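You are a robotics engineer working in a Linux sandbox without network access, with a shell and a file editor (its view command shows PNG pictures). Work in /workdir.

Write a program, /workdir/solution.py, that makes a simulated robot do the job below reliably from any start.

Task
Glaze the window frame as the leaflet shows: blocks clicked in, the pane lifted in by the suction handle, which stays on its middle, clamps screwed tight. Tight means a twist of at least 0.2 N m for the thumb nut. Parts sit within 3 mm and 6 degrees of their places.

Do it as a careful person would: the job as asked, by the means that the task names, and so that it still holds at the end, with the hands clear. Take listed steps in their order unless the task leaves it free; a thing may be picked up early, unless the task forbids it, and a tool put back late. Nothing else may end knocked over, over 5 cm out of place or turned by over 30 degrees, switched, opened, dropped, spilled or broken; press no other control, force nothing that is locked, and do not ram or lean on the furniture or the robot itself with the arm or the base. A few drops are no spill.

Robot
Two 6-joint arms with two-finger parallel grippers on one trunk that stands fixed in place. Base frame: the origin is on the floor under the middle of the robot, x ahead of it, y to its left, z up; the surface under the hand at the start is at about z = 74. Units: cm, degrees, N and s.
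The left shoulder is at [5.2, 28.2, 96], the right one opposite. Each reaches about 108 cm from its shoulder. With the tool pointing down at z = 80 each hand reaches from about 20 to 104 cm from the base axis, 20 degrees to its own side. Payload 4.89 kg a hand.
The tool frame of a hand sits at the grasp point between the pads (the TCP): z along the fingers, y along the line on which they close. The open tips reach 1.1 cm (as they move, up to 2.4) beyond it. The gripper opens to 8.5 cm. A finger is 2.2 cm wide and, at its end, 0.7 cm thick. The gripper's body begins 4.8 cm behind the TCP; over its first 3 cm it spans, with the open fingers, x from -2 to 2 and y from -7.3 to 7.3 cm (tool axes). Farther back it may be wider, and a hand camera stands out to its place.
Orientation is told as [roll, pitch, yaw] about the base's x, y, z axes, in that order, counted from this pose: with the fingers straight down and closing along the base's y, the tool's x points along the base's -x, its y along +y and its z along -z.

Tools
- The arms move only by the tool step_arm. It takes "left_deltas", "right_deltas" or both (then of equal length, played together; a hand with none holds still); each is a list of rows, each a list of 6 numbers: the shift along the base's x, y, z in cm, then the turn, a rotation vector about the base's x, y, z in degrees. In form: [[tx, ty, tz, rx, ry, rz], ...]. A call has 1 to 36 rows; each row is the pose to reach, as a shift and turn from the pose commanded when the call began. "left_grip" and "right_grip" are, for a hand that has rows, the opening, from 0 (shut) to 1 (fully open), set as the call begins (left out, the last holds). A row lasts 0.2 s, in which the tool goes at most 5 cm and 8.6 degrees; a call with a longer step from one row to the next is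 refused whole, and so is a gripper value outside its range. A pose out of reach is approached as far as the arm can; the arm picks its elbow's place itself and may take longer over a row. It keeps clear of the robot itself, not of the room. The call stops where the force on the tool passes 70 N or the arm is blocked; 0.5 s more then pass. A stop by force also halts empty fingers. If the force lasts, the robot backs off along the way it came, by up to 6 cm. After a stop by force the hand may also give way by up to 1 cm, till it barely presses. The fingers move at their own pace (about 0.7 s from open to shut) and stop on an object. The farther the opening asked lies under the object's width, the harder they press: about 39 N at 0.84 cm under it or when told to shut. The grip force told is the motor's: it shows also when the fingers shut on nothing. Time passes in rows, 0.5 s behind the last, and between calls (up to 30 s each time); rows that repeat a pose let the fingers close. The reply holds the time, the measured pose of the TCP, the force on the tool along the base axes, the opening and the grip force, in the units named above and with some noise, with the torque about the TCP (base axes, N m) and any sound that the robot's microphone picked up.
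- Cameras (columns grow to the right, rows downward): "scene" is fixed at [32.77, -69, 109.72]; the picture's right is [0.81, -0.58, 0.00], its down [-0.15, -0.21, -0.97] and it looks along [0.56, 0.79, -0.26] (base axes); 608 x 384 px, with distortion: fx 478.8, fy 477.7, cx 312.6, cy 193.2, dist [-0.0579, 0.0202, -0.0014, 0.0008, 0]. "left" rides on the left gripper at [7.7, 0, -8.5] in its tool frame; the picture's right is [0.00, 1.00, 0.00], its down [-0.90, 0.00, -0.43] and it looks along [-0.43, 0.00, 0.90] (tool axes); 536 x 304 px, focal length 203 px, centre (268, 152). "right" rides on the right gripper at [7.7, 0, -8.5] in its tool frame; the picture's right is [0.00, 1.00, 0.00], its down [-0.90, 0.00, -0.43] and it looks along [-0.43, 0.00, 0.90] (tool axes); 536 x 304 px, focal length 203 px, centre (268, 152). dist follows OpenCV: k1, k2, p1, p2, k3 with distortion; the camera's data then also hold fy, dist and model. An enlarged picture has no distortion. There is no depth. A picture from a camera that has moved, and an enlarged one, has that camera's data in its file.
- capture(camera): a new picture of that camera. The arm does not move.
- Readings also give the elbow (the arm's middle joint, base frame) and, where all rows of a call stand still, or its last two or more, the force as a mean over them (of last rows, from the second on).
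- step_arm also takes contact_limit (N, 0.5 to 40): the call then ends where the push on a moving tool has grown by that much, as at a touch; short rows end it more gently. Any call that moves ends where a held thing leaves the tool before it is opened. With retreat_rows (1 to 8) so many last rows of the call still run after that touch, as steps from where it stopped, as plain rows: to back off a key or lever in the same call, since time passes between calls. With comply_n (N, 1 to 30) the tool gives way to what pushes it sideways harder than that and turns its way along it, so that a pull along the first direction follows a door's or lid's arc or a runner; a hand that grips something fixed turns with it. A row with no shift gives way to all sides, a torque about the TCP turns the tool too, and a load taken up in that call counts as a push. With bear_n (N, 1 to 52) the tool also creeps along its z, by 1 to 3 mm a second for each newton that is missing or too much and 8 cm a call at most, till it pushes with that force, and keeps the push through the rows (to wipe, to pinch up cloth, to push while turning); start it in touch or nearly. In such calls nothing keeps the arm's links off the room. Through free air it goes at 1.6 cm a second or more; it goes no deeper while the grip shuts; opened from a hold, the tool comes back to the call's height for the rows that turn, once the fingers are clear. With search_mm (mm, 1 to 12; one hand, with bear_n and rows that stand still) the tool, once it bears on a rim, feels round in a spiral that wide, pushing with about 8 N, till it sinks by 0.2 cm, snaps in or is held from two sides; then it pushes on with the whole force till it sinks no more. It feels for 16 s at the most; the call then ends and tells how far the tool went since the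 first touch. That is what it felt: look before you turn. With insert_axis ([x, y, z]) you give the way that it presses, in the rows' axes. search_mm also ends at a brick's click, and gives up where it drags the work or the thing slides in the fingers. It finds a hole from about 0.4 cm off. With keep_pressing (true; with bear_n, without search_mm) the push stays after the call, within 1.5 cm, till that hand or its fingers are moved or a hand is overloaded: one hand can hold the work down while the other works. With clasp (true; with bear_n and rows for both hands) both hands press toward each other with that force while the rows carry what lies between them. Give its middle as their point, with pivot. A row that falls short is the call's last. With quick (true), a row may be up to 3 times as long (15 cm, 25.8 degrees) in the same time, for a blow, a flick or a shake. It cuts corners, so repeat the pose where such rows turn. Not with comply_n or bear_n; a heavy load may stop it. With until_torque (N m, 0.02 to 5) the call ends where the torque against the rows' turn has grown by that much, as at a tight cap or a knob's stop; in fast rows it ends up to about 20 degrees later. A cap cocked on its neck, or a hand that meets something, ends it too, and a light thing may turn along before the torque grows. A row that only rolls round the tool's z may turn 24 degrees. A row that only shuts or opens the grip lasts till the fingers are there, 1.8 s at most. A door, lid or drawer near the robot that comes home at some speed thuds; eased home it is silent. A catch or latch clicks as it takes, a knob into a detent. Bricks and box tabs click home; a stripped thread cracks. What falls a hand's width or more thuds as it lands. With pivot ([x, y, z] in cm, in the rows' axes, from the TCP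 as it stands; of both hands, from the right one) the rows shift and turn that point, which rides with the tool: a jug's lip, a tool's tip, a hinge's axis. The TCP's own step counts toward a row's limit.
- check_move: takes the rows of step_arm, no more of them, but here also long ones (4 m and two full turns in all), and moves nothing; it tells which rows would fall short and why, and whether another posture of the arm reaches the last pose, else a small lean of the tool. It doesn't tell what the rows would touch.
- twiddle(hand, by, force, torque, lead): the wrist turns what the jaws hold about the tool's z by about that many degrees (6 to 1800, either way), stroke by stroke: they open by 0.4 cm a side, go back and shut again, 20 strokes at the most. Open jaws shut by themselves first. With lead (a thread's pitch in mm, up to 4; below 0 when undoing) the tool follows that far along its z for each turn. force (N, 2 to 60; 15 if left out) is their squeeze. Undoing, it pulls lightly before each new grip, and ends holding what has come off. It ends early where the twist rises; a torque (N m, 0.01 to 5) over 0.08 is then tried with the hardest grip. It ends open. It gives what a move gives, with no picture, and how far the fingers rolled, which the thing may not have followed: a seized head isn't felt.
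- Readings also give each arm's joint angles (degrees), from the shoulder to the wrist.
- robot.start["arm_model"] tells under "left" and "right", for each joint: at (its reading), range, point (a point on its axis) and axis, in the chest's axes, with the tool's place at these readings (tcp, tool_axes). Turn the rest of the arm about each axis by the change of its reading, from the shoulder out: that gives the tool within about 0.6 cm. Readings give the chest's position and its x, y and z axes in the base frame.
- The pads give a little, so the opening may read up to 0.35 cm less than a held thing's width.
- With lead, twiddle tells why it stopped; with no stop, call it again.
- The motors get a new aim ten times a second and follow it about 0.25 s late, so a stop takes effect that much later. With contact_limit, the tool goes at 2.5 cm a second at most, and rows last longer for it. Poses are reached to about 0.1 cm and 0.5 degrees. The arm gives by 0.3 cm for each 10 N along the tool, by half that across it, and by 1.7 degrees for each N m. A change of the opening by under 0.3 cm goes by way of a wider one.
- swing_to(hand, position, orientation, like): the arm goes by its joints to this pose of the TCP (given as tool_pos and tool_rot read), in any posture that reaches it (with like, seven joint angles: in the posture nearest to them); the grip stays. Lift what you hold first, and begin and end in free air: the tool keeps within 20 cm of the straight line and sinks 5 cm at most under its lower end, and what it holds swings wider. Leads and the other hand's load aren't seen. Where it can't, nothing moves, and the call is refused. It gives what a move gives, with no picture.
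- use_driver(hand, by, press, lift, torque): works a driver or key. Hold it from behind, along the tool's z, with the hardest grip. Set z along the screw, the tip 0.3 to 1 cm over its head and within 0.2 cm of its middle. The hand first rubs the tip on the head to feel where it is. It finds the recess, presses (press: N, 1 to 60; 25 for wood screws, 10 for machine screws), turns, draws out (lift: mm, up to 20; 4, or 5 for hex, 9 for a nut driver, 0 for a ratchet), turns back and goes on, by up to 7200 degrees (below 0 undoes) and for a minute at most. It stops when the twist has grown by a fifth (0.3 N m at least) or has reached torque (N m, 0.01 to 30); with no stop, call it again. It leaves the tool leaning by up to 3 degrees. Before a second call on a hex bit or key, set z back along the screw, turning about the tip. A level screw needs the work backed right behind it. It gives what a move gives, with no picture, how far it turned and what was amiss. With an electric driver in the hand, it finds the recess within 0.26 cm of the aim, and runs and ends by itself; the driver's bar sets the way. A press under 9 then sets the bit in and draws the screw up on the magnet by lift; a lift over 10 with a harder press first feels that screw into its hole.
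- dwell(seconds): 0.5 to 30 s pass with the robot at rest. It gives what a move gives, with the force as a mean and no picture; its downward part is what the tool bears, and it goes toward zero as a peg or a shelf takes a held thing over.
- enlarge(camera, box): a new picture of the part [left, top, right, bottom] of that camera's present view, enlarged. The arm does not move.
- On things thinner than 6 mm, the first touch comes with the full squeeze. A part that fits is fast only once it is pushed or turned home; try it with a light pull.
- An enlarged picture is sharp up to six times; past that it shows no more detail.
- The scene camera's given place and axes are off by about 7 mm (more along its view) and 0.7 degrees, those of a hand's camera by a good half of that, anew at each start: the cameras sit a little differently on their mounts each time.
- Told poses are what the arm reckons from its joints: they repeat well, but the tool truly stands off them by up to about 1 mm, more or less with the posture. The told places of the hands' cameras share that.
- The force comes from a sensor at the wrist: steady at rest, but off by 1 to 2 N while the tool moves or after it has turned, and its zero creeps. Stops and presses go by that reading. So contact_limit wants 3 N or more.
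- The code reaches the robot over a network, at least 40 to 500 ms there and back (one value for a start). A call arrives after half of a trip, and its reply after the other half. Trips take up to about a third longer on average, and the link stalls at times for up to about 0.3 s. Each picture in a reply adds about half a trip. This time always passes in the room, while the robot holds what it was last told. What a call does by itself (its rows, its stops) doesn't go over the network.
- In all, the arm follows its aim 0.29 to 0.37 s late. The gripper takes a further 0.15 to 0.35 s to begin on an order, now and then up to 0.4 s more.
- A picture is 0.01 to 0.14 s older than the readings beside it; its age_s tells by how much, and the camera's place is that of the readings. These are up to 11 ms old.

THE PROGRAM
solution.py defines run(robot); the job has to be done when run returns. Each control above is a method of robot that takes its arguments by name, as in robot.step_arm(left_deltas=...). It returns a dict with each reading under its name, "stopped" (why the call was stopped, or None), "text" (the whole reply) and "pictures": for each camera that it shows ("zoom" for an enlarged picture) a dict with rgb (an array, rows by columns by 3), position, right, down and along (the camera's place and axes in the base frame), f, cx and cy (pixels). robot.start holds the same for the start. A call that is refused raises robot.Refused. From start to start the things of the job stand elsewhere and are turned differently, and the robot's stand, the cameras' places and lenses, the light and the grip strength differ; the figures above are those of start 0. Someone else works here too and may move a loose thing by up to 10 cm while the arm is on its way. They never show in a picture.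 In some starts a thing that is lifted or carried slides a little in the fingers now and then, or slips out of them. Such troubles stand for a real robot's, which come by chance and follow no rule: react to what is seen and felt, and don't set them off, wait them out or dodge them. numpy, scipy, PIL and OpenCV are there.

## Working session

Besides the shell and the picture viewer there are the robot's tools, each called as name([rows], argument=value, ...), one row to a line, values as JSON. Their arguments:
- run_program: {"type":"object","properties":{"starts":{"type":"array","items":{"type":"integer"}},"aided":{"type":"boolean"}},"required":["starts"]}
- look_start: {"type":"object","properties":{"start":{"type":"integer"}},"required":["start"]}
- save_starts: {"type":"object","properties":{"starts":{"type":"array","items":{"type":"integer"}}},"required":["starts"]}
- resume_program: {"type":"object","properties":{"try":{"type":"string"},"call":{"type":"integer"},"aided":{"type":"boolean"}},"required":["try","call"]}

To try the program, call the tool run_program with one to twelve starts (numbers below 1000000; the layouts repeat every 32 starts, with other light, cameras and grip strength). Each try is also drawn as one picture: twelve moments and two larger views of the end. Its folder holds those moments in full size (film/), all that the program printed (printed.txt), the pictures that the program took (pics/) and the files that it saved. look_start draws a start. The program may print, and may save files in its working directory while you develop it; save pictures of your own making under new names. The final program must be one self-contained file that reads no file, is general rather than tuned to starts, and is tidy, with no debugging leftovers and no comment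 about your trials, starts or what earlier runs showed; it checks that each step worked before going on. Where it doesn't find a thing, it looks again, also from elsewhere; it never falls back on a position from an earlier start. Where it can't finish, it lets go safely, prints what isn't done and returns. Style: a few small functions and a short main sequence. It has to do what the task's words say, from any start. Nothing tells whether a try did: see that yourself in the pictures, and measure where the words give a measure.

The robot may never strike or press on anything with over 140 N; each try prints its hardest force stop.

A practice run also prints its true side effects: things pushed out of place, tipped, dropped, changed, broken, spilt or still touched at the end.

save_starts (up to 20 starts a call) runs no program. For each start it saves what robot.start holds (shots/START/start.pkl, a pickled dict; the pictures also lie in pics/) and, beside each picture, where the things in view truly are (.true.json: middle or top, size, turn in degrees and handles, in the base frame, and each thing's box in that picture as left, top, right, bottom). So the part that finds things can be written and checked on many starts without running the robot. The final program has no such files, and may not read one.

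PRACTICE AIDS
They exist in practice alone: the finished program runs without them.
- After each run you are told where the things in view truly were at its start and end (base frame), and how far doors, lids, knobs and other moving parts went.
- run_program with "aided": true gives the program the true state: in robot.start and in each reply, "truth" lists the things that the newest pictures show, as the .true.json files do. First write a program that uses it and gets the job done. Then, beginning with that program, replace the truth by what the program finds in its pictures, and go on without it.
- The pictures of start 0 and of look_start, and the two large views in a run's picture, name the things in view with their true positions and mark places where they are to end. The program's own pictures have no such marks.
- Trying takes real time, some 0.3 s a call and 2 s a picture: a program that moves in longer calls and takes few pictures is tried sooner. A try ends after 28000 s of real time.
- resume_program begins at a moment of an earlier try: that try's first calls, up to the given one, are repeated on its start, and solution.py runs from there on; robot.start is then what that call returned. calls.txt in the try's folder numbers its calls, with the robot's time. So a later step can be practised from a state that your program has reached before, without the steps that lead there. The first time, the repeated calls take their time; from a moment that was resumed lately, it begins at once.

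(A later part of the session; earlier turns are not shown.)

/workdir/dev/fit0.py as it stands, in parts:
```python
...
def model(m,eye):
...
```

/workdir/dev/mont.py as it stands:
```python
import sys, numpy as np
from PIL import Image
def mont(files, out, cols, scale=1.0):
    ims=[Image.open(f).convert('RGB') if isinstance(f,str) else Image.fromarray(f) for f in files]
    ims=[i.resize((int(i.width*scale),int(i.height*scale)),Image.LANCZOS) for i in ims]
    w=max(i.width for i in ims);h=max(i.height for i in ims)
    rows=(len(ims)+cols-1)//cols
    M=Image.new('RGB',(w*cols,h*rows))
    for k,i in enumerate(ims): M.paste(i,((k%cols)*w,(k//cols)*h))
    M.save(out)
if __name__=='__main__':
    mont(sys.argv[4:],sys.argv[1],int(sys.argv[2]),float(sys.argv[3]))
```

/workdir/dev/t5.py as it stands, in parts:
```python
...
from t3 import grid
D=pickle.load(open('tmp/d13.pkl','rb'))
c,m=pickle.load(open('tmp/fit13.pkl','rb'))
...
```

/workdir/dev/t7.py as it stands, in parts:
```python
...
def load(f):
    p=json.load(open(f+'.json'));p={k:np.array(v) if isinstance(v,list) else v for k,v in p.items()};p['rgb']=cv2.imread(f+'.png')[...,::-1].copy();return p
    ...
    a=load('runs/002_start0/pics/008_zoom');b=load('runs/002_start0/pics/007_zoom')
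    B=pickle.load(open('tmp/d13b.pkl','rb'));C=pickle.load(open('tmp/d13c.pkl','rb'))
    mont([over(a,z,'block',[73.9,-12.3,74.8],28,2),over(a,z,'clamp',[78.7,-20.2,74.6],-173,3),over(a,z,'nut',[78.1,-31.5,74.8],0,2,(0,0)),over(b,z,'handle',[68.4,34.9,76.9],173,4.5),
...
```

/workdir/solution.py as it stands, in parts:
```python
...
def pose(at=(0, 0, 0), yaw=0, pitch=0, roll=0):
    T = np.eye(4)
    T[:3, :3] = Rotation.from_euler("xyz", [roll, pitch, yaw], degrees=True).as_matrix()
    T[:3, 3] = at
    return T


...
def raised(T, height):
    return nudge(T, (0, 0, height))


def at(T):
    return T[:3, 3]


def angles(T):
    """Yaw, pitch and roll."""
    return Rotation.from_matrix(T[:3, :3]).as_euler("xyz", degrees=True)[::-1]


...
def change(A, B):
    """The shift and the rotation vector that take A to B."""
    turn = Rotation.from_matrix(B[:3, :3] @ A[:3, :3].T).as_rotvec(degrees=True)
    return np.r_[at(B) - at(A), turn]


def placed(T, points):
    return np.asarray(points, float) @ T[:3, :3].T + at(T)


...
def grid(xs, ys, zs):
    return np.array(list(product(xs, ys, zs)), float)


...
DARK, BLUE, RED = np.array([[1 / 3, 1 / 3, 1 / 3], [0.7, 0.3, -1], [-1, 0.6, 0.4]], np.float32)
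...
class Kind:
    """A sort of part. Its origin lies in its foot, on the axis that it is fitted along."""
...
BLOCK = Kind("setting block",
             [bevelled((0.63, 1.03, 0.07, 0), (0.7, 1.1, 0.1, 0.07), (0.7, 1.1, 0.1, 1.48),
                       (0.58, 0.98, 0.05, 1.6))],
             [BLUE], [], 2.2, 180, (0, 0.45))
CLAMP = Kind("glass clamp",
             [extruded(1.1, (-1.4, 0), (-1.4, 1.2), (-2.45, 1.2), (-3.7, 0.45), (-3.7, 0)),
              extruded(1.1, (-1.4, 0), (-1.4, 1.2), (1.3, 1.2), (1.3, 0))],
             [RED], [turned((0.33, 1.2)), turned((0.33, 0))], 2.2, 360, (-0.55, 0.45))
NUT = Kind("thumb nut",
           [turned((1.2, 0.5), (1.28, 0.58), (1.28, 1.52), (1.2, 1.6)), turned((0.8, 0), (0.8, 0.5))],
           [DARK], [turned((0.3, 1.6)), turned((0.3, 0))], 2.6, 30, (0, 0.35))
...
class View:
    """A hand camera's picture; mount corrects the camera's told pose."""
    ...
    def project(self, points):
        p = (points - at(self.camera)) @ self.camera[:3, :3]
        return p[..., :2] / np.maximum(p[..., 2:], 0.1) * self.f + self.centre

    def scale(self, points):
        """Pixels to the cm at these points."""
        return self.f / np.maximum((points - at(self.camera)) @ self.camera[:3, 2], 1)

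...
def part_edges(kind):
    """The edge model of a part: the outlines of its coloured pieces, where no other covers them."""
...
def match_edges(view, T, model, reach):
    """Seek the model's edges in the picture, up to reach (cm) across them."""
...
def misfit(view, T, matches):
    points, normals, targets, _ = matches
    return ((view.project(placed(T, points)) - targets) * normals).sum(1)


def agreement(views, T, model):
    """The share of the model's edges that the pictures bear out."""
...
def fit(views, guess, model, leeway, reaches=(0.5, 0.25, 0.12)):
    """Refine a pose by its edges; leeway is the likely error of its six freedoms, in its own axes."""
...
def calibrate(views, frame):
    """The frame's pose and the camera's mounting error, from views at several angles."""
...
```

```bash
cd /workdir; cat > dev/t8.py <<'E'
import sys;sys.path.insert(0,'.')
from solution import *
np.set_printoptions(precision=3,suppress=True,linewidth=200)
D=pickle.load(open('tmp/d13.pkl','rb'))
B=pickle.load(open('tmp/d13b.pkl','rb'));C=pickle.load(open('tmp/d13c.pkl','rb'))
for idx,fs in(((7,15,19,23),1),((7,15,19,23,29),1),(range(7,30),1),(range(7,30),.996)):
    V=[View(D[i]['pic'],np.eye(4)) for i in idx]
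    for v in V: v.f*=fs
    F,M=calibrate(V,pose((81,-4.5,78.05),2));print(at(F),angles(F)[0].round(2),change(np.eye(4),M),agreement(V,F,frame_edges).round(2),np.mean([np.median(abs(misfit(v,F,match_edges(v,F,frame_edges,.1)))) for v in V]).round(3))
    for d,k,p,y in((B[0],BLOCK,(65.3,-30.7),89),(B[1],BLOCK,(65.3,-30.7),89),(C[0],CLAMP,(93.9+1.164,-34.2+.29),14),(C[1],CLAMP,(93.9+1.164,-34.2+.29),14),(C[5],NUT,(84.4,-29.1),0),(C[6],NUT,(84.3,-29.2),0)):
        v=View(d['pic'],M);v.f*=fs
        T,q=fit([v],pose((*p,74),y),part_edges(k),(1,1,0,0,0,20*(k is not NUT)));print('   ',k.name,at(T)[:2]-p,(angles(T)[0]-y).round(1),q.round(2))
E
python3 dev/t8.py
```

```text
[80.54  -4.997 78.115] 0.34 [ 0.163 -0.235 -0.135  0.293  0.185 -0.439] 0.9 0.122
    setting block [0.079 0.211] 0.3 1.0
    setting block [0.042 0.302] -0.4 0.73
    glass clamp [0.169 0.043] 0.6 0.77
    glass clamp [0.404 0.095] 0.9 0.73
    thumb nut [ 0.172 -0.042] 0.0 0.45
    thumb nut [0.401 0.042] 0.0 0.48
[80.539 -4.994 78.118] -0.01 [ 0.221 -0.253 -0.135  0.248  0.006 -0.153] 0.84 0.15
    setting block [0.078 0.205] -0.0 1.0
    setting block [0.039 0.292] -0.7 0.73
    glass clamp [0.164 0.039] 0.2 0.77
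    glass clamp [0.199 0.006] -0.4 0.52
    thumb nut [ 0.165 -0.043] 0.0 0.48
    thumb nut [0.396 0.042] 0.0 0.47
[80.541 -4.98  78.046] 0.04 [ 0.216 -0.285 -0.091  0.268  0.005 -0.155] 0.71 0.187
    setting block [0.084 0.161] -0.0 1.0
    setting block [0.046 0.237] -0.8 0.73
    glass clamp [0.249 0.059] 0.3 0.77
    glass clamp [0.162 0.003] -0.3 0.52
    thumb nut [ 0.123 -0.045] 0.0 0.57
    thumb nut [0.323 0.032] 0.0 0.5
[80.541 -4.98  78.053] 0.03 [ 0.223 -0.279 -0.016  0.282 -0.011 -0.159] 0.71 0.185
    setting block [0.081 0.164] -0.0 1.0
    setting block [0.046 0.236] -0.8 0.73
    glass clamp [0.251 0.063] 0.3 0.77
    glass clamp [0.165 0.012] -0.3 0.53
    thumb nut [ 0.125 -0.035] 0.0 0.5
    thumb nut [0.314 0.035] 0.0 0.5
```

```bash
cd /workdir; cat > dev/t9.py <<'E'
import sys;sys.path.insert(0,'.')
from solution import *
from mont import mont
np.set_printoptions(precision=3,suppress=True,linewidth=200)
D=pickle.load(open('tmp/d13.pkl','rb'))
V=[View(D[i]['pic'],np.eye(4)) for i in range(7,30)]
F,M=calibrate(V,pose((81,-4.5,78.05),2))
ims=[]
def show(v,T,model,reach,c,half,size=400,gam=.6):
    k=size/2/half;im=cv2.warpAffine(v.rgb,np.array([[k,0,size/2-k*c[0]],[0,k,size/2-k*c[1]]]),(size,size),flags=cv2.INTER_CUBIC)
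    im=(255*(np.clip(im,0,255)/255.)**gam).astype(np.uint8)
    P=list(model(v,T))[0]
    for p in (v.project(placed(T,P))-c)*k+size/2: cv2.circle(im,tuple(p.round().astype(int)),1,(0,255,0),-1)
    for p in (match_edges(v,T,model,reach)[2]-c)*k+size/2: cv2.circle(im,tuple(p.round().astype(int)),1,(255,0,0),-1)
    return im
for i in(29,31,33,35):
    v=View(D[i]['pic'],M);w=D[i]['r']['right_width']
    H=pose((0,0,0),*D[i]['r']['right_tool_rot'][::-1]);H[:3,3]=at(v.told)-H[:3,:3]@[-7.68,0,8.62]
    ext=2.42-(5.715-np.sqrt(32.66-(w/2-.6)**2))
    K=Kind('f',[grid((-1.1,1.1),(s*w/2,s*(w/2+.75)),(-ext,3.75-ext)) for s in(-1,1)],[DARK,DARK],[],0,0,0)
    T,q=fit([v],raised(H,.3),part_edges(K),(1,1,1,0,0,0),(.3,.2,.1,.05))
    print(w,ext,at(inv(H)@T),q)
    ims.append(show(v,T,part_edges(K),.1,v.project(placed(T,(0,w/2,1.5-ext))),2.5*v.scale(at(T))))
mont(ims,'tmp/m.png',4)
E
python3 dev/t9.py
```

```text
8.51 1.0982874934381428 [-0.024 -0.019  0.23 ] 0.45
5.11 2.0751000921770535 [ 0.213 -0.019  0.246] 0.2916666666666667
2.52 2.381653944006099 [ 0.142 -0.005  0.343] 0.4083333333333333
1.33 2.4195231647093705 [ 0.071 -0.019  0.445] 0.30833333333333335
```

View /workdir/tmp/m.png

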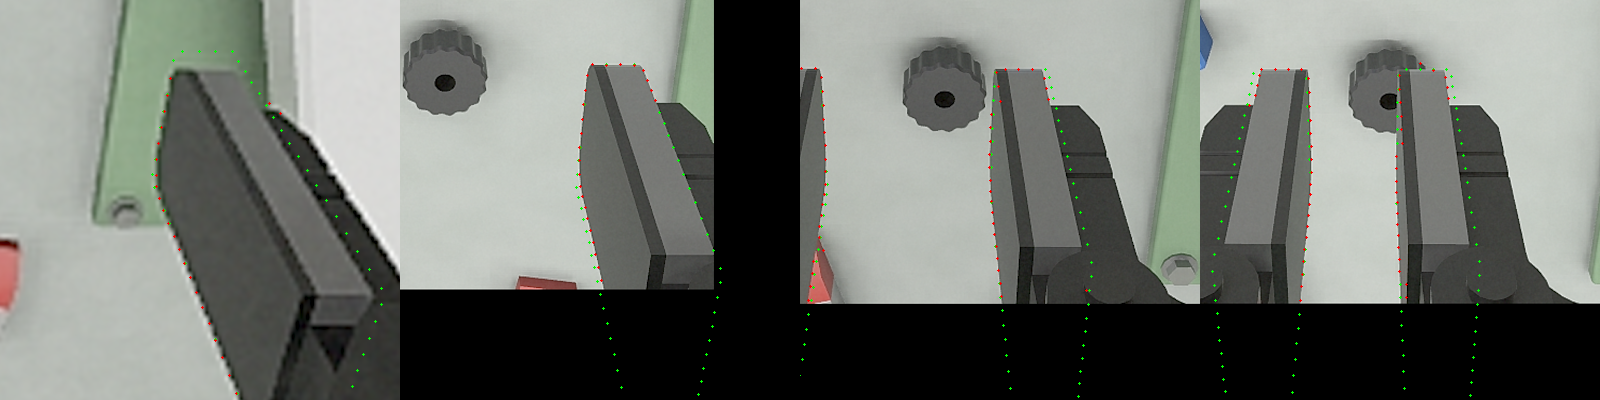

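```bash
cd /workdir && ls . src dev tmp runs && cat src/a_geometry.py
```

```text
.:
dev
pics
runs
shots
solution.py
src
start0
tmp

dev:
base.py
collect.py
fit0.py
mont.py
stats.py
t1.py
t2.py
t3.py
t4.py
t5.py
t6.py
t7.py
t8.py
t9.py

runs:
002_start0
003_start13
004_start13
005_start13
006_start13
007_start13
008_start13
009_start13
010_start13

src:
a_geometry.py
b_seeing.py
c_moving.py

tmp:
d13.pkl
d13b.pkl
d13c.pkl
d13d.pkl
fit13.pkl
m.png
m2.png
"""Glaze the window frame: setting blocks, pane with its suction handle, clamps, thumb nuts.

Lengths are in cm, angles in degrees; poses are 4 x 4 matrices. A hand's pose has its origin at
the TCP, z toward the wrist, y along the closing line and x away from the hand's camera.
"""
from dataclasses import dataclass
from itertools import product

import cv2
import numpy as np
from numpy.linalg import inv, norm
from scipy.ndimage import gaussian_filter1d
from scipy.optimize import least_squares
from scipy.spatial import cKDTree
from scipy.spatial.transform import Rotation


class Stuck(Exception):
    """The job cannot go on."""


class Retry(Exception):
    """A step did not work and is to be begun anew."""


# ---------------------------------------------------------------- geometry

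def pose(at=(0, 0, 0), yaw=0, pitch=0, roll=0):
    T = np.eye(4)
    T[:3, :3] = Rotation.from_euler("xyz", [roll, pitch, yaw], degrees=True).as_matrix()
    T[:3, 3] = at
    return T


def nudge(T, shift, turn=(0, 0, 0)):
    """T shifted, and turned about its own origin, both in the outer axes."""
    out = T.copy()
    out[:3, :3] = cv2.Rodrigues(np.radians(np.asarray(turn, float)))[0] @ T[:3, :3]
    out[:3, 3] += shift
    return out


def raised(T, height):
    return nudge(T, (0, 0, height))


def at(T):
    return T[:3, 3]


def angles(T):
    """Yaw, pitch and roll."""
    return Rotation.from_matrix(T[:3, :3]).as_euler("xyz", degrees=True)[::-1]


def tilt(T):
    return np.degrees(np.arccos(np.clip(T[2, 2], -1, 1)))


def change(A, B):
    """The shift and the rotation vector that take A to B."""
    turn = Rotation.from_matrix(B[:3, :3] @ A[:3, :3].T).as_rotvec(degrees=True)
    return np.r_[at(B) - at(A), turn]


def placed(T, points):
    return np.asarray(points, float) @ T[:3, :3].T + at(T)


def wrap(angle, period=360):
    return (angle + period / 2) % period - period / 2


def unit(v):
    return v / (norm(v, axis=-1, keepdims=True) + 1e-12)


def grid(xs, ys, zs):
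    return np.array(list(product(xs, ys, zs)), float)


def turned(*profile):
    """The corners of a solid of revolution with these (radius, z) pairs."""
    a = np.radians(np.arange(0, 360, 12))
    return np.vstack([np.c_[r * np.cos(a), r * np.sin(a), np.full(len(a), z)] for r, z in profile])


def bevelled(*levels):
    """The corners of a box with these (half x, half y, bevel, z) sections."""
    return np.vstack([grid((-x, x), (-y, y), [z])
                      for a, b, c, z in levels for x, y in ((a - c, b), (a, b - c))])


def extruded(half, *profile):
    return np.vstack([grid([x], (-half, half), [z]) for x, z in profile])


def outline(corners, radius, spots):
    """Points and outward normals round a level polygon that is grown by a radius."""
    corners = np.c_[corners, np.zeros(len(corners))]
    ends = np.roll(corners, -1, 0)
    sides = unit(np.cross(ends - corners, (0, 0, 1)))
    rows = []
    for a, b, n, after in zip(corners, ends, sides, np.roll(sides, -1, 0)):
        rows += [(a + (b - a) * s, n) for s in spots]
        rows += [(b, unit(n + (after - n) * s)) for s in (0.2, 0.4, 0.6, 0.8) if radius]
    points, normals = np.transpose(rows, (1, 0, 2))
    return points + radius * normals, normals


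# ---------------------------------------------------------------- the kit's shapes

# Colour weights that rise from a thing of that colour to its background.
DARK, BLUE, RED = np.array([[1 / 3, 1 / 3, 1 / 3], [0.7, 0.3, -1], [-1, 0.6, 0.4]], np.float32)

# The frame has its origin on the gasket, the pane on its upper face.
PANE_CORNERS = [(5.5, -5.46), (5.5, 9), (-5.5, 9), (-5.5, -8.4)]
SITES = [(5.7, 5.6), (5.7, -3), (-5.7, 5.6), (-5.7, -5)]
GASKET_HEIGHT, PANE_HEIGHT = 4.05, 4.9  # over the table, the pane lying on its stand
RIM, STUD_X, STUD_TOP = 1.05, 9.7, 3.25
POCKET_DEPTH, NUT_START, NUT_SEAT, THREAD_PITCH = 0.95, 2.85, 2.25, 0.1
HANDLE_ON_PANE = pose((0, 1, 0), 90)
LEAFLET_HALF, LEAFLET_TOP = 21, np.array([14.1, 0, 26.5])


@dataclass(eq=False)
class Kind:
    """A sort of part. Its origin lies in its foot, on the axis that it is fitted along."""
    name: str
    pieces: list  # convex solids; the first has the colour that the part is found by
    shades: list  # colour weights for the outlines of the first pieces
    holes: list  # discs, seen from the side that they lie on
    width: float  # along y, where it is gripped to be fitted
    period: float  # it is the same after this turn about z
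    grip: tuple  # x of the grip, and z of the fingers' lowest point

    def __post_init__(self):
        self.corners = np.vstack(self.pieces)
        self.size = np.ptp(self.corners, axis=0)
        self.middle = self.corners.min(0) + self.size / 2


BLOCK = Kind("setting block",
             [bevelled((0.63, 1.03, 0.07, 0), (0.7, 1.1, 0.1, 0.07), (0.7, 1.1, 0.1, 1.48),
                       (0.58, 0.98, 0.05, 1.6))],
             [BLUE], [], 2.2, 180, (0, 0.45))
CLAMP = Kind("glass clamp",
             [extruded(1.1, (-1.4, 0), (-1.4, 1.2), (-2.45, 1.2), (-3.7, 0.45), (-3.7, 0)),
              extruded(1.1, (-1.4, 0), (-1.4, 1.2), (1.3, 1.2), (1.3, 0))],
             [RED], [turned((0.33, 1.2)), turned((0.33, 0))], 2.2, 360, (-0.55, 0.45))
NUT = Kind("thumb nut",
           [turned((1.2, 0.5), (1.28, 0.58), (1.28, 1.52), (1.2, 1.6)), turned((0.8, 0), (0.8, 0.5))],
           [DARK], [turned((0.3, 1.6)), turned((0.3, 0))], 2.6, 30, (0, 0.35))
HANDLE = Kind("suction handle",
              [bevelled((1.7, 0.9, 0.25, 1), (1.7, 0.9, 0.25, 4.9), (1.45, 0.65, 0.15, 5.2)),
               turned((1.8, 0.7), (1.8, 1), (1.5, 1.3)), turned((2.5, 0), (2.5, 0.2), (1.8, 0.7))],
              [RED, RED, DARK], [], 1.8, 180, (0, 1.9))


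# ---------------------------------------------------------------- seeing
```

```bash
cd /workdir && cat src/b_seeing.py
```

```text
class View:
    """A hand camera's picture; mount corrects the camera's told pose."""

    def __init__(self, picture, mount):
        self.rgb = picture["rgb"].astype(np.float32)
        self.f, self.centre = picture["f"], np.array([picture["cx"], picture["cy"]]) - 0.5
        axes = np.c_[picture["right"], picture["down"], picture["along"]]
        self.told = pose(picture["position"])
        self.told[:3, :3] = Rotation.from_matrix(axes).as_matrix()
        self.camera = self.told @ mount

    def project(self, points):
        p = (points - at(self.camera)) @ self.camera[:3, :3]
        return p[..., :2] / np.maximum(p[..., 2:], 0.1) * self.f + self.centre

    def scale(self, points):
        """Pixels to the cm at these points."""
        return self.f / np.maximum((points - at(self.camera)) @ self.camera[:3, 2], 1)

    def onto(self, pixel, z):
        """The point at that height which a pixel shows."""
        ray = self.camera[:3, :3] @ np.r_[(pixel - self.centre) / self.f, 1]
        return at(self.camera) + ray * (z - self.camera[2, 3]) / min(ray[2], -0.01)

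    def shows(self, pixels, margin=3):
        return np.all((pixels > margin) & (pixels < np.array(self.rgb.shape[1::-1]) - margin), -1)

    def colours(self, pixels):
        return cv2.remap(self.rgb, pixels.astype(np.float32), None, cv2.INTER_LINEAR,
                         borderMode=cv2.BORDER_REPLICATE)


def wall_edges(view, T, contour, inward_z, outward_z, sign):
    """The dark-to-light edge of an upright wall, whose height hangs on the side it is seen from."""
    points, normals = contour
    eye = placed(inv(T), at(view.camera))
    points = np.c_[points[:, :2], np.where(((points - eye) * normals).sum(1) > 0, inward_z, outward_z)]
    along = np.cross((0, 0, 0.01), normals)
    tangents = view.project(placed(T, points + along)) - view.project(placed(T, points))
    return points, sign * unit(tangents)[:, ::-1] * (-1, 1), np.tile(DARK, (len(points), 1))


def frame_edges(view, T):
    walls = [wall_edges(view, T, outline(PANE_CORNERS, 2.12, np.linspace(0.03, 0.97, 14)), 0, 0.88, 1)]
    for site in SITES:
        corners = site + np.array([(1, -1), (1, 1), (-1, 1), (-1, -1)]) * (0.737, 1.137)
        walls.append(wall_edges(view, T, outline(corners, 0, np.linspace(0.25, 0.75, 4)), -0.73, 0, -1))
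    return map(np.vstack, zip(*walls))


def pane_edges(view, T):
    return wall_edges(view, T, outline(PANE_CORNERS, 2, np.linspace(0.03, 0.97, 20)), 0, -0.4, 1)


def hull(pixels):
    return cv2.convexHull(pixels.astype(np.float32), returnPoints=False)[:, 0]


def part_edges(kind):
    """The edge model of a part: the outlines of its coloured pieces, where no other covers them."""
    def edges(view, T):
        pixels = [view.project(placed(T, piece)) for piece in kind.pieces[:len(kind.shades)]]
        hulls = [hull(p) for p in pixels]
        shapes = [p[h].astype(np.float32) for p, h in zip(pixels, hulls)]
        rows = []
        for i, (piece, shade, uv, h) in enumerate(zip(kind.pieces, kind.shades, pixels, hulls)):
            h = np.r_[h, h[0]]
            way = np.r_[0, np.cumsum(norm(np.diff(uv[h], axis=0), axis=1))]
            covers = [shapes[j] for j, s in enumerate(kind.shades) if j < i or (j > i and s is shade)]
            for s in np.interp(np.linspace(0.01, 0.995, 60) * way[-1], way, range(len(h))):
                a, b = h[int(s)], h[int(s) + 1]
                pixel = tuple(uv[a] + (uv[b] - uv[a]) * (s % 1))
                if all(cv2.pointPolygonTest(cover, pixel, True) < -2 for cover in covers):
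                    rows.append((piece[a] + (piece[b] - piece[a]) * (s % 1),
                                 unit(uv[b] - uv[a])[::-1] * (1, -1), shade))
        return map(np.array, zip(*rows))
    return edges


def match_edges(view, T, model, reach):
    """Seek the model's edges in the picture, up to reach (cm) across them."""
    points, normals, shades = model(view, T)
    pixels = view.project(placed(T, points))
    limit = np.clip(reach * view.scale(placed(T, points)), 2, 60)
    steps = np.arange(-limit.max() - 3, limit.max() + 3, 0.5)
    lines = pixels[:, None] + steps[:, None] * normals[:, None]
    aside = (normals[:, ::-1] * (1, -1))[:, None]
    rgb = np.mean([view.colours(lines + k * aside) for k in (-1.2, 0, 1.2)], 0)
    level = (rgb * shades[:, None]).sum(2)
    slope = gaussian_filter1d(level, 1.5, order=1)
    contrast = (np.roll(level, -4, 1) - np.roll(level, 4, 1)) / (np.roll(rgb.mean(2), 4, 1) + 15)
    peaks = (slope >= np.roll(slope, 1, 1)) & (slope > np.roll(slope, -1, 1))
    score = np.where(peaks & (abs(steps) <= limit[:, None]), contrast, 0)
    found = np.flatnonzero((score.max(1) > 0.3) & view.shows(pixels))
    best = score.argmax(1)[found]
    a, b, c = (slope[found, best + k] for k in (-1, 0, 1))
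    offset = steps[best] + 0.25 * (a - c) / (a - 2 * b + c)
    targets = pixels[found] + offset[:, None] * normals[found]
    return points[found], normals[found], targets, len(points)


def misfit(view, T, matches):
    points, normals, targets, _ = matches
    return ((view.project(placed(T, points)) - targets) * normals).sum(1)


def agreement(views, T, model):
    """The share of the model's edges that the pictures bear out."""
    shares = []
    for view in views:
        matches = match_edges(view, T, model, 0.15)
        slack = max(1.0, 0.05 * view.scale(at(T)))
        shares.append(np.sum(abs(misfit(view, T, matches)) < slack) / matches[3])
    return np.mean(shares)


def fit(views, guess, model, leeway, reaches=(0.5, 0.25, 0.12)):
    """Refine a pose by its edges; leeway is the likely error of its six freedoms, in its own axes."""
    def moved(x):
        return guess @ nudge(np.eye(4), *np.split(x * leeway, 2))

    x = np.zeros(6)
    for reach in reaches:
        matches = [match_edges(view, moved(x), model, reach) for view in views]
        soft = max(0.7, reach * views[0].scale(at(guess)) / 5)

        def errors(x):
            e = np.concatenate([misfit(view, moved(x), m) for view, m in zip(views, matches)]) / soft
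            return np.r_[np.sign(e) * np.sqrt(np.log1p(e * e)), x]
        x = least_squares(errors, x, max_nfev=12).x
    return moved(x), agreement(views, moved(x), model)


def calibrate(views, frame):
    """The frame's pose and the camera's mounting error, from views at several angles."""
    def adopt(x):
        mount = nudge(np.eye(4), x[:3], x[3:6])
        for view in views:
            view.camera = view.told @ mount
        return nudge(frame, x[6:9], (0, 0, x[9])), mount

    x = np.zeros(10)
    for reach in (1.2, 0.8, 0.4, 0.2, 0.1):
        matches = [match_edges(view, adopt(x)[0], frame_edges, reach) for view in views]

        def errors(x):
            T = adopt(x)[0]
            return np.concatenate([misfit(view, T, m) for view, m in zip(views, matches)] + [0.3 * x])
        x = least_squares(errors, x, loss="cauchy", f_scale=4 * reach, max_nfev=15).x
    return adopt(x)


def find_rings(view, z):
    """The rough poses of the two dark rings: the frame's gasket and the pane's edge."""
    cell, half = 0.4, 35
    xs, ys = np.arange(45, 125, cell), np.arange(-45, 75, cell)
    pixels = view.project(np.dstack(np.meshgrid(xs, ys, z, indexing="ij")))
    top = view.colours(pixels)
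    grey = np.where(view.shows(pixels), top.mean(2), np.median(top))
    grey = np.minimum(grey, np.percentile(grey, 60))
    yaws, scores = np.arange(-180, 180, 4), []
    for yaw in yaws:
        shape = np.ones((2 * half + 1,) * 2, np.float32)
        for radius, value in ((2.05, 0.15), (-0.8, 0.7)):
            ring = placed(pose(yaw=yaw), outline(PANE_CORNERS, radius, (0.1, 0.9))[0])
            cv2.fillPoly(shape, [np.int32((ring[:, 1::-1] / cell + half) * 16)], value, shift=4)
        scores.append(cv2.matchTemplate(grey, shape, cv2.TM_CCOEFF_NORMED))
    best, which = np.max(scores, 0), np.argmax(scores, 0)
    rings = []
    while len(rings) < 2 and best.max() > 0.6:
        i, j = np.unravel_index(best.argmax(), best.shape)
        best[max(i - 40, 0):i + 40, max(j - 40, 0):j + 40] = 0
        T = pose((xs[i + half], ys[j + half], z), yaws[which[i, j]])
        inside = view.colours(view.project(placed(T, grid(range(-3, 4), range(-4, 7), [0])))[None])[0]
        rings.append((np.median(inside[:, 1] / (inside.sum(1) + 1)), T))
    return [T for _, T in sorted(rings, key=lambda ring: -ring[0])]  # the frame has a green board


def find_leaflet(view, table):
    """The middle of the leaflet's foot, by its paper being warmer in colour than what is round it."""
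    red, green = cv2.blur(view.rgb, (3, 3)).transpose(2, 0, 1)[:2]
    warmth = (red - green) / (green + 40)
    across, up = np.array([0, LEAFLET_HALF, 0]), unit(LEAFLET_TOP)
    rim = [(across * s, up) for s in np.linspace(-0.95, 0.95, 14)]
    rim += [(across * side + LEAFLET_TOP * s, -unit(across) * side)
            for side in (-1, 1) for s in np.linspace(0.05, 0.8, 10)]
    points, inward = np.transpose(rim, (1, 0, 2))
    spots = grid(np.arange(12, 45, 0.7), np.arange(-30, 30, 0.7), [0]) + table
    best = []
    for yaw in np.arange(-30, 31, 2.5):
        inner, outer = (view.project(spots[:, None] + placed(pose(yaw=yaw), points + d * inward))
                        for d in (0.6, -0.9))
        step = np.subtract(*(cv2.remap(warmth, p.astype(np.float32), None, cv2.INTER_LINEAR,
                                       borderMode=cv2.BORDER_REPLICATE) for p in (inner, outer)))
        score = np.clip(step, -0.04, 0.04).mean(1)
        best.append((score.max(), yaw, score.argmax()))
    _, yaw, i = max(best)
    return pose(spots[i], yaw)


def colour_mask(view, kind):
    r, g, b = cv2.blur(view.rgb, (2, 2)).transpose(2, 0, 1)
    if kind is BLOCK:
        return (b > 1.7 * r + 8) & (b > 1.25 * g)
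    if kind is NUT:
        top = np.maximum(np.maximum(r, g), b)
        grey = top < 1.5 * np.minimum(np.minimum(r, g), b) + 8
        return grey & (top < 0.5 * np.percentile(top, 75))
    return (r > 1.55 * g + 8) & (r > 1.55 * b + 8)


def blobs(view, kind, floor):
    """The points at which things of this kind's colour and size are seen."""
    piece = kind.pieces[0]
    count, _, stats, centres = cv2.connectedComponentsWithStats(np.uint8(colour_mask(view, kind)))
    found = []
    for (left, top, wide, high, area), centre in zip(stats[1:], centres[1:]):
        if area < 12 or not view.shows(np.array([(left, top), (left + wide, top + high)]), 0).all():
            continue
        point = view.onto(centre, floor + piece[:, 2].mean())
        pixels = view.project(piece - piece.mean(0) + point)
        expected = cv2.contourArea(pixels[hull(pixels)].astype(np.float32))
        if 0.45 < area / expected < 2 and area > 0.35 * wide * high:
            found.append(point)
    return found


def likeness(view, kind, T, box):
    """How much of the colour within a box of the picture the part's pieces explain at this pose."""
    (left, top), (right, bottom) = box
    rgb = view.rgb[top:bottom, left:right]
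    eye = placed(inv(T), at(view.camera))
    solids = sorted(kind.pieces, key=lambda piece: -norm(piece.mean(0) - eye))
    holes = [hole for hole in kind.holes if (eye[2] - hole[0, 2]) * (hole[0, 2] - kind.middle[2]) > 0]
    labels = np.zeros(rgb.shape[:2], np.uint8)
    for label, piece in enumerate(solids + holes, 1):
        pixels = view.project(placed(T, piece)) - (left, top)
        cv2.fillConvexPoly(labels, np.int32(pixels[hull(pixels)] * 16), label, shift=4)
    labels, rgb = labels.ravel(), rgb.reshape(-1, 3)
    values = rgb - 0.7 * rgb.mean(1, keepdims=True)
    values -= values.mean(0)
    sums = np.array([np.bincount(labels, v) for v in values.T])
    return (sums ** 2 / (np.bincount(labels) + 1e-6)).sum() / (values ** 2).sum()


def resting(kind, point, floor, yaw, lie):
    """The part turned like this on the floor, with its coloured piece over or under the point."""
    T = pose(yaw=yaw) @ lie
    x, y, _ = point - placed(T, kind.pieces[0].mean(0))
    return nudge(T, (x, y, floor - placed(T, kind.corners)[:, 2].min()))


# ---------------------------------------------------------------- moving
```

```bash
cd /workdir && cat src/c_moving.py && cat dev/collect.py && cat dev/t9.py && cat dev/mont.py && cat dev/base.py
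```

```text
MAX_STRETCH = 81.0  # from the shoulder to the wrist, the elbow a little bent


class Hand:
    def __init__(self, robot, side):
        self.robot, self.side = robot, side
        self.sign = 1 if side == "left" else -1
        self.shoulder = np.add(robot.start["chest position"], robot.start["arm_model"][side]["point"][0])
        self.mount = np.eye(4)
        self.sounds = []
        self.note(robot.start)

    def note(self, reply):
        self.pose = pose(reply[self.side + "_tool_pos"], *reply[self.side + "_tool_rot"][::-1])
        self.width = reply[self.side + "_width"]
        self.force = np.array(reply[self.side + "_contact_force"])
        self.sounds += str(reply.get("heard", "")).replace(",", " ").split()
        trace_reply(self, reply)  # DEV
        return reply.get("stopped")

    def step(self, rows, opening=None, **options):
        """Play rows; gives the reason for a stop, if any."""
        options[self.side + "_deltas"] = np.asarray(rows, float).tolist()
        if opening is not None:
            options[self.side + "_grip"] = min(float(opening) / 8.5, 1.0)
        return self.note(self.robot.step_arm(**options))

    def stay(self, rows=1, opening=None, **options):
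        return self.step(np.zeros((rows, 6)), opening, **options)

    def arm(self, T):
        """At this pose: the arm's stretch, its bearing, the last joint's angle and the wrist's joints."""
        wrist = placed(T, (0, 0, 24.2))
        x, y, _ = wrist - self.shoulder
        bearing = np.arctan2(y, x) + self.sign * np.arcsin(13.4 / max(np.hypot(x, y), 14))
        aside = np.array([-np.sin(bearing), np.cos(bearing), 0])
        across = unit(aside @ T[:3, :2])
        second = wrist - 10 * (across[1] * T[:3, 0] - across[0] * T[:3, 1])
        first = second + 13.4 * self.sign * aside
        roll = np.degrees(np.arctan2(*across))
        return norm(first - self.shoulder), np.degrees(bearing), roll, [second, first]

    def reaches(self, T):
        stretch, _, roll, _ = self.arm(T)
        return stretch < MAX_STRETCH and abs(roll) < 166

    def within_reach(self, T, limit=MAX_STRETCH):
        for _ in range(3):
            back = unit((self.shoulder - at(T)) * (1, 1, 0))
            T = nudge(T, back * max(self.arm(T)[0] - limit, 0))
        return T

    def unwound(self, T):
        """Place and angles, the yaw counted so that no turn passes the wrist's stop."""
        yaw, pitch, roll = angles(T)
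        bearing = self.arm(T)[1]
        return np.r_[at(T), bearing + wrap(yaw - bearing), pitch, roll]

    def move(self, *stops, pace=4.0, brisk=False, opening=None, **options):
        """Go through these poses at a pace in cm a row; brisk turns are for an empty hand."""
        path, most = [self.pose], 16 if brisk else 8
        for stop in stops:
            a, b = self.unwound(path[-1]), self.unwound(stop)
            count = int(max(norm((b - a)[:3]) / pace, norm((b - a)[3:]) / most)) + 1
            path += [self.within_reach(pose(p[:3], *p[3:]), MAX_STRETCH + 0.4)
                     for p in np.linspace(a, b, count + 1)[1:]]
        if brisk:
            options["quick"] = True
        for i in range(1, len(path), 36):
            stopped = self.step([change(self.pose, T) for T in path[i:i + 36]], opening, **options)
            if stopped:
                return stopped
        return None

    def look(self, point=None, span=0):
        """A picture; given a point, enlarged to span so many cm round it."""
        if point is None:
            return View(self.robot.capture(camera=self.side)["pictures"][self.side], self.mount)
        view = View(self.robot.start["pictures"][self.side], self.mount)
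        start = self.robot.start
        view.camera = self.pose @ inv(pose(start[self.side + "_tool_pos"],
                                           *start[self.side + "_tool_rot"][::-1])) @ view.camera
        whole = np.array(view.rgb.shape[1::-1])
        half = whole * np.clip(span * view.scale(point) / whole[1], 1 / 12, 0.45)
        middle = np.clip(view.project(point), half, whole - half)
        box = np.r_[middle - half, middle + half].round().astype(int).tolist()
        return View(self.robot.enlarge(camera=self.side, box=box)["pictures"]["zoom"], self.mount)


import pickle,time
def trace_reply(h,r):
    if r.get('stopped'): print('STOP',r['stopped'])
def run(robot):
    D={}
    left,right=Hand(robot,'left'),Hand(robot,'right')
    right.move(pose((58,-45,104)),opening=0,brisk=True)
    left.move(pose((68,18,106),0,-20),opening=0,brisk=True)
    D['over']=v=left.look()
    t=time.process_time(); rings=find_rings(v,78.5); print([(at(T).round(1),angles(T)[0].round()) for T in rings],time.process_time()-t)
    frame=raised(rings[0],-.45)
    for hand in(left,right):
        views=[]
        for yaw,pitch,back,h in((-80,0,0,12),(0,-25,6,9),(0,8,0,14),(80,0,0,11)):
            T=pose(at(frame)+(0,0,h),yaw-20*hand.sign)@pose((-back,0,0),0,pitch)
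            hand.move(hand.within_reach(T,79),opening=8.5,brisk=True)
            views.append(hand.look())
            if yaw==80: hand.stay(1); D[hand.side+'2']=hand.look()
        t=time.process_time();frame,hand.mount=calibrate(views,frame)
        print(hand.side,at(frame).round(2),angles(frame)[0].round(2),change(np.eye(4),hand.mount).round(2),[agreement([v],frame,frame_edges).round(2) for v in views],time.process_time()-t)
        D[hand.side]=(views,frame,hand.mount)
        if hand is left:
            left.move(pose(at(frame)+(-12,24,20)),opening=0,brisk=True)
            v=left.look();D['handle']=[v]+[left.look(p,5) for p in blobs(v,HANDLE,74)]
            left.move(pose((55,48,102)),brisk=True)
    D['survey']=[];D['zoom']=[]
    for pitch in(0,-32):
        right.move(pose(at(frame)+(-12,-25,26),0,pitch),opening=0,brisk=True)
        D['survey'].append(right.look())
    D['truth']=robot.start['truth']
    pickle.dump({k:conv(v) for k,v in D.items()},open('data.pkl','wb'))
def conv(v):
    if isinstance(v,View): return dict(v.__dict__,rgb=v.rgb.astype(np.uint8),view=1)
    if isinstance(v,(list,tuple)): return [conv(x) for x in v]
    return v
import sys;sys.path.insert(0,'.')
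from solution import *
from mont import mont
np.set_printoptions(precision=3,suppress=True,linewidth=200)
D=pickle.load(open('tmp/d13.pkl','rb'))
V=[View(D[i]['pic'],np.eye(4)) for i in range(7,30)]
F,M=calibrate(V,pose((81,-4.5,78.05),2))
ims=[]
def show(v,T,model,reach,c,half,size=400,gam=.6):
    k=size/2/half;im=cv2.warpAffine(v.rgb,np.array([[k,0,size/2-k*c[0]],[0,k,size/2-k*c[1]]]),(size,size),flags=cv2.INTER_CUBIC)
    im=(255*(np.clip(im,0,255)/255.)**gam).astype(np.uint8)
    P=list(model(v,T))[0]
    for p in (v.project(placed(T,P))-c)*k+size/2: cv2.circle(im,tuple(p.round().astype(int)),1,(0,255,0),-1)
    for p in (match_edges(v,T,model,reach)[2]-c)*k+size/2: cv2.circle(im,tuple(p.round().astype(int)),1,(255,0,0),-1)
    return im
for i in(29,31,33,35):
    v=View(D[i]['pic'],M);w=D[i]['r']['right_width']
    H=pose((0,0,0),*D[i]['r']['right_tool_rot'][::-1]);H[:3,3]=at(v.told)-H[:3,:3]@[-7.68,0,8.62]
    ext=2.42-(5.715-np.sqrt(32.66-(w/2-.6)**2))
    K=Kind('f',[grid((-1.1,1.1),(s*w/2,s*(w/2+.75)),(-ext,3.75-ext)) for s in(-1,1)],[DARK,DARK],[],0,0,0)
    T,q=fit([v],raised(H,.3),part_edges(K),(1,1,1,0,0,0),(.3,.2,.1,.05))
    print(w,ext,at(inv(H)@T),q)
    ims.append(show(v,T,part_edges(K),.1,v.project(placed(T,(0,w/2,1.5-ext))),2.5*v.scale(at(T))))
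mont(ims,'tmp/m.png',4)
import sys, numpy as np
from PIL import Image
def mont(files, out, cols, scale=1.0):
    ims=[Image.open(f).convert('RGB') if isinstance(f,str) else Image.fromarray(f) for f in files]
    ims=[i.resize((int(i.width*scale),int(i.height*scale)),Image.LANCZOS) for i in ims]
    w=max(i.width for i in ims);h=max(i.height for i in ims)
    rows=(len(ims)+cols-1)//cols
    M=Image.new('RGB',(w*cols,h*rows))
    for k,i in enumerate(ims): M.paste(i,((k%cols)*w,(k//cols)*h))
    M.save(out)
if __name__=='__main__':
    mont(sys.argv[4:],sys.argv[1],int(sys.argv[2]),float(sys.argv[3]))
import numpy as np, cv2
from scipy.spatial.transform import Rotation as Rot
R0=np.diag([-1.,1,-1])
class Arm:
    def __init__(s,robot,side):
        s.robot=robot; s.side=side; s.take(robot.start)
    def take(s,r):
        s.r=r
        if s.side+'_tool_pos' in r:
            s.p=np.array(r[s.side+'_tool_pos'],float)
            s.R=Rot.from_euler('xyz',r[s.side+'_tool_rot'],degrees=True)
        return r
    def step(s,rows,grip=None,**k):
        a={s.side+'_deltas':[[float(x) for x in r] for r in rows]}
        if grip is not None: a[s.side+'_grip']=float(grip)
        return s.take(s.robot.step_arm(**a,**k))
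    def go(s,p,yaw=None,pitch=0,roll=0,grip=None,v=4.5,w=8,**k):
        R=s.R if yaw is None else Rot.from_euler('xyz',[roll,pitch,yaw],degrees=True)
        d=np.array(p,float)-s.p; rv=(R*s.R.inv()).as_rotvec(degrees=True)
        n=int(max(1,np.ceil(np.linalg.norm(d)/v),np.ceil(np.linalg.norm(rv)/w)))
        return s.step([np.r_[d,rv]*(i+1)/n for i in range(n)],grip,**k)
import pickle
D=[]
STD=('clock','left_','right_','chest','left joints','right joints')
def say(A,tag):
    r=A.r;h=A.side
    extra=' | '.join(l for l in r['text'].split('\n') if not l.startswith(STD))
    extra=extra.replace("the force on the tool changed by as much as was asked; the commanded pose now lies on the row's line, as far along as the tool got",'CONTACT')
    extra=extra.replace('; the commanded pose is now the measured one','')
    print(tag,'t',r.get('clock'),r[h+'_tool_pos'],r[h+'_tool_rot'],'F',r[h+'_contact_force'],'T',r[h+'_ft_torque'],'w',r[h+'_width'],r[h+'_finger_force'],extra)
def snap(A,box=None,name=None):
    c=A.robot.capture(camera=A.side) if box is None else A.robot.enlarge(camera=A.side,box=box)
    pic=list(c['pictures'].values())[0]
    D.append(dict(pic=pic,r={k:v for k,v in A.r.items() if k not in('pictures','truth')},side=A.side,box=box,truth=c.get('truth')))
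    pickle.dump(D,open('data.pkl','wb'))
    if name:
        T=[t for t in c['truth'] if name in t['name']]
        if T:
            t=min(T,key=lambda t:np.linalg.norm(np.array(t['centre'])-A.p)); print('   truth',{k:v for k,v in t.items() if k not in('name','size','box')}); return t
Z=[[0]*6]
BOX=[179,140,357,241]
def stretch(side,p,R):
    z=R.apply([0,0,-1.]); s=1 if side=='left' else -1
    W=np.array(p)-24.2*z-[6,42*s,96]
    q=np.arctan2(W[1],W[0])+s*np.arcsin(13.4/np.hypot(*W[:2]))
    n=np.array([-np.sin(q),np.cos(q),0]); a=np.cross(z,n); a/=np.linalg.norm(a)
    return np.linalg.norm(W-10*a+s*13.4*n)
def E(yaw,lean): return Rot.from_euler('xyz',[0,-lean,yaw],degrees=True)
```

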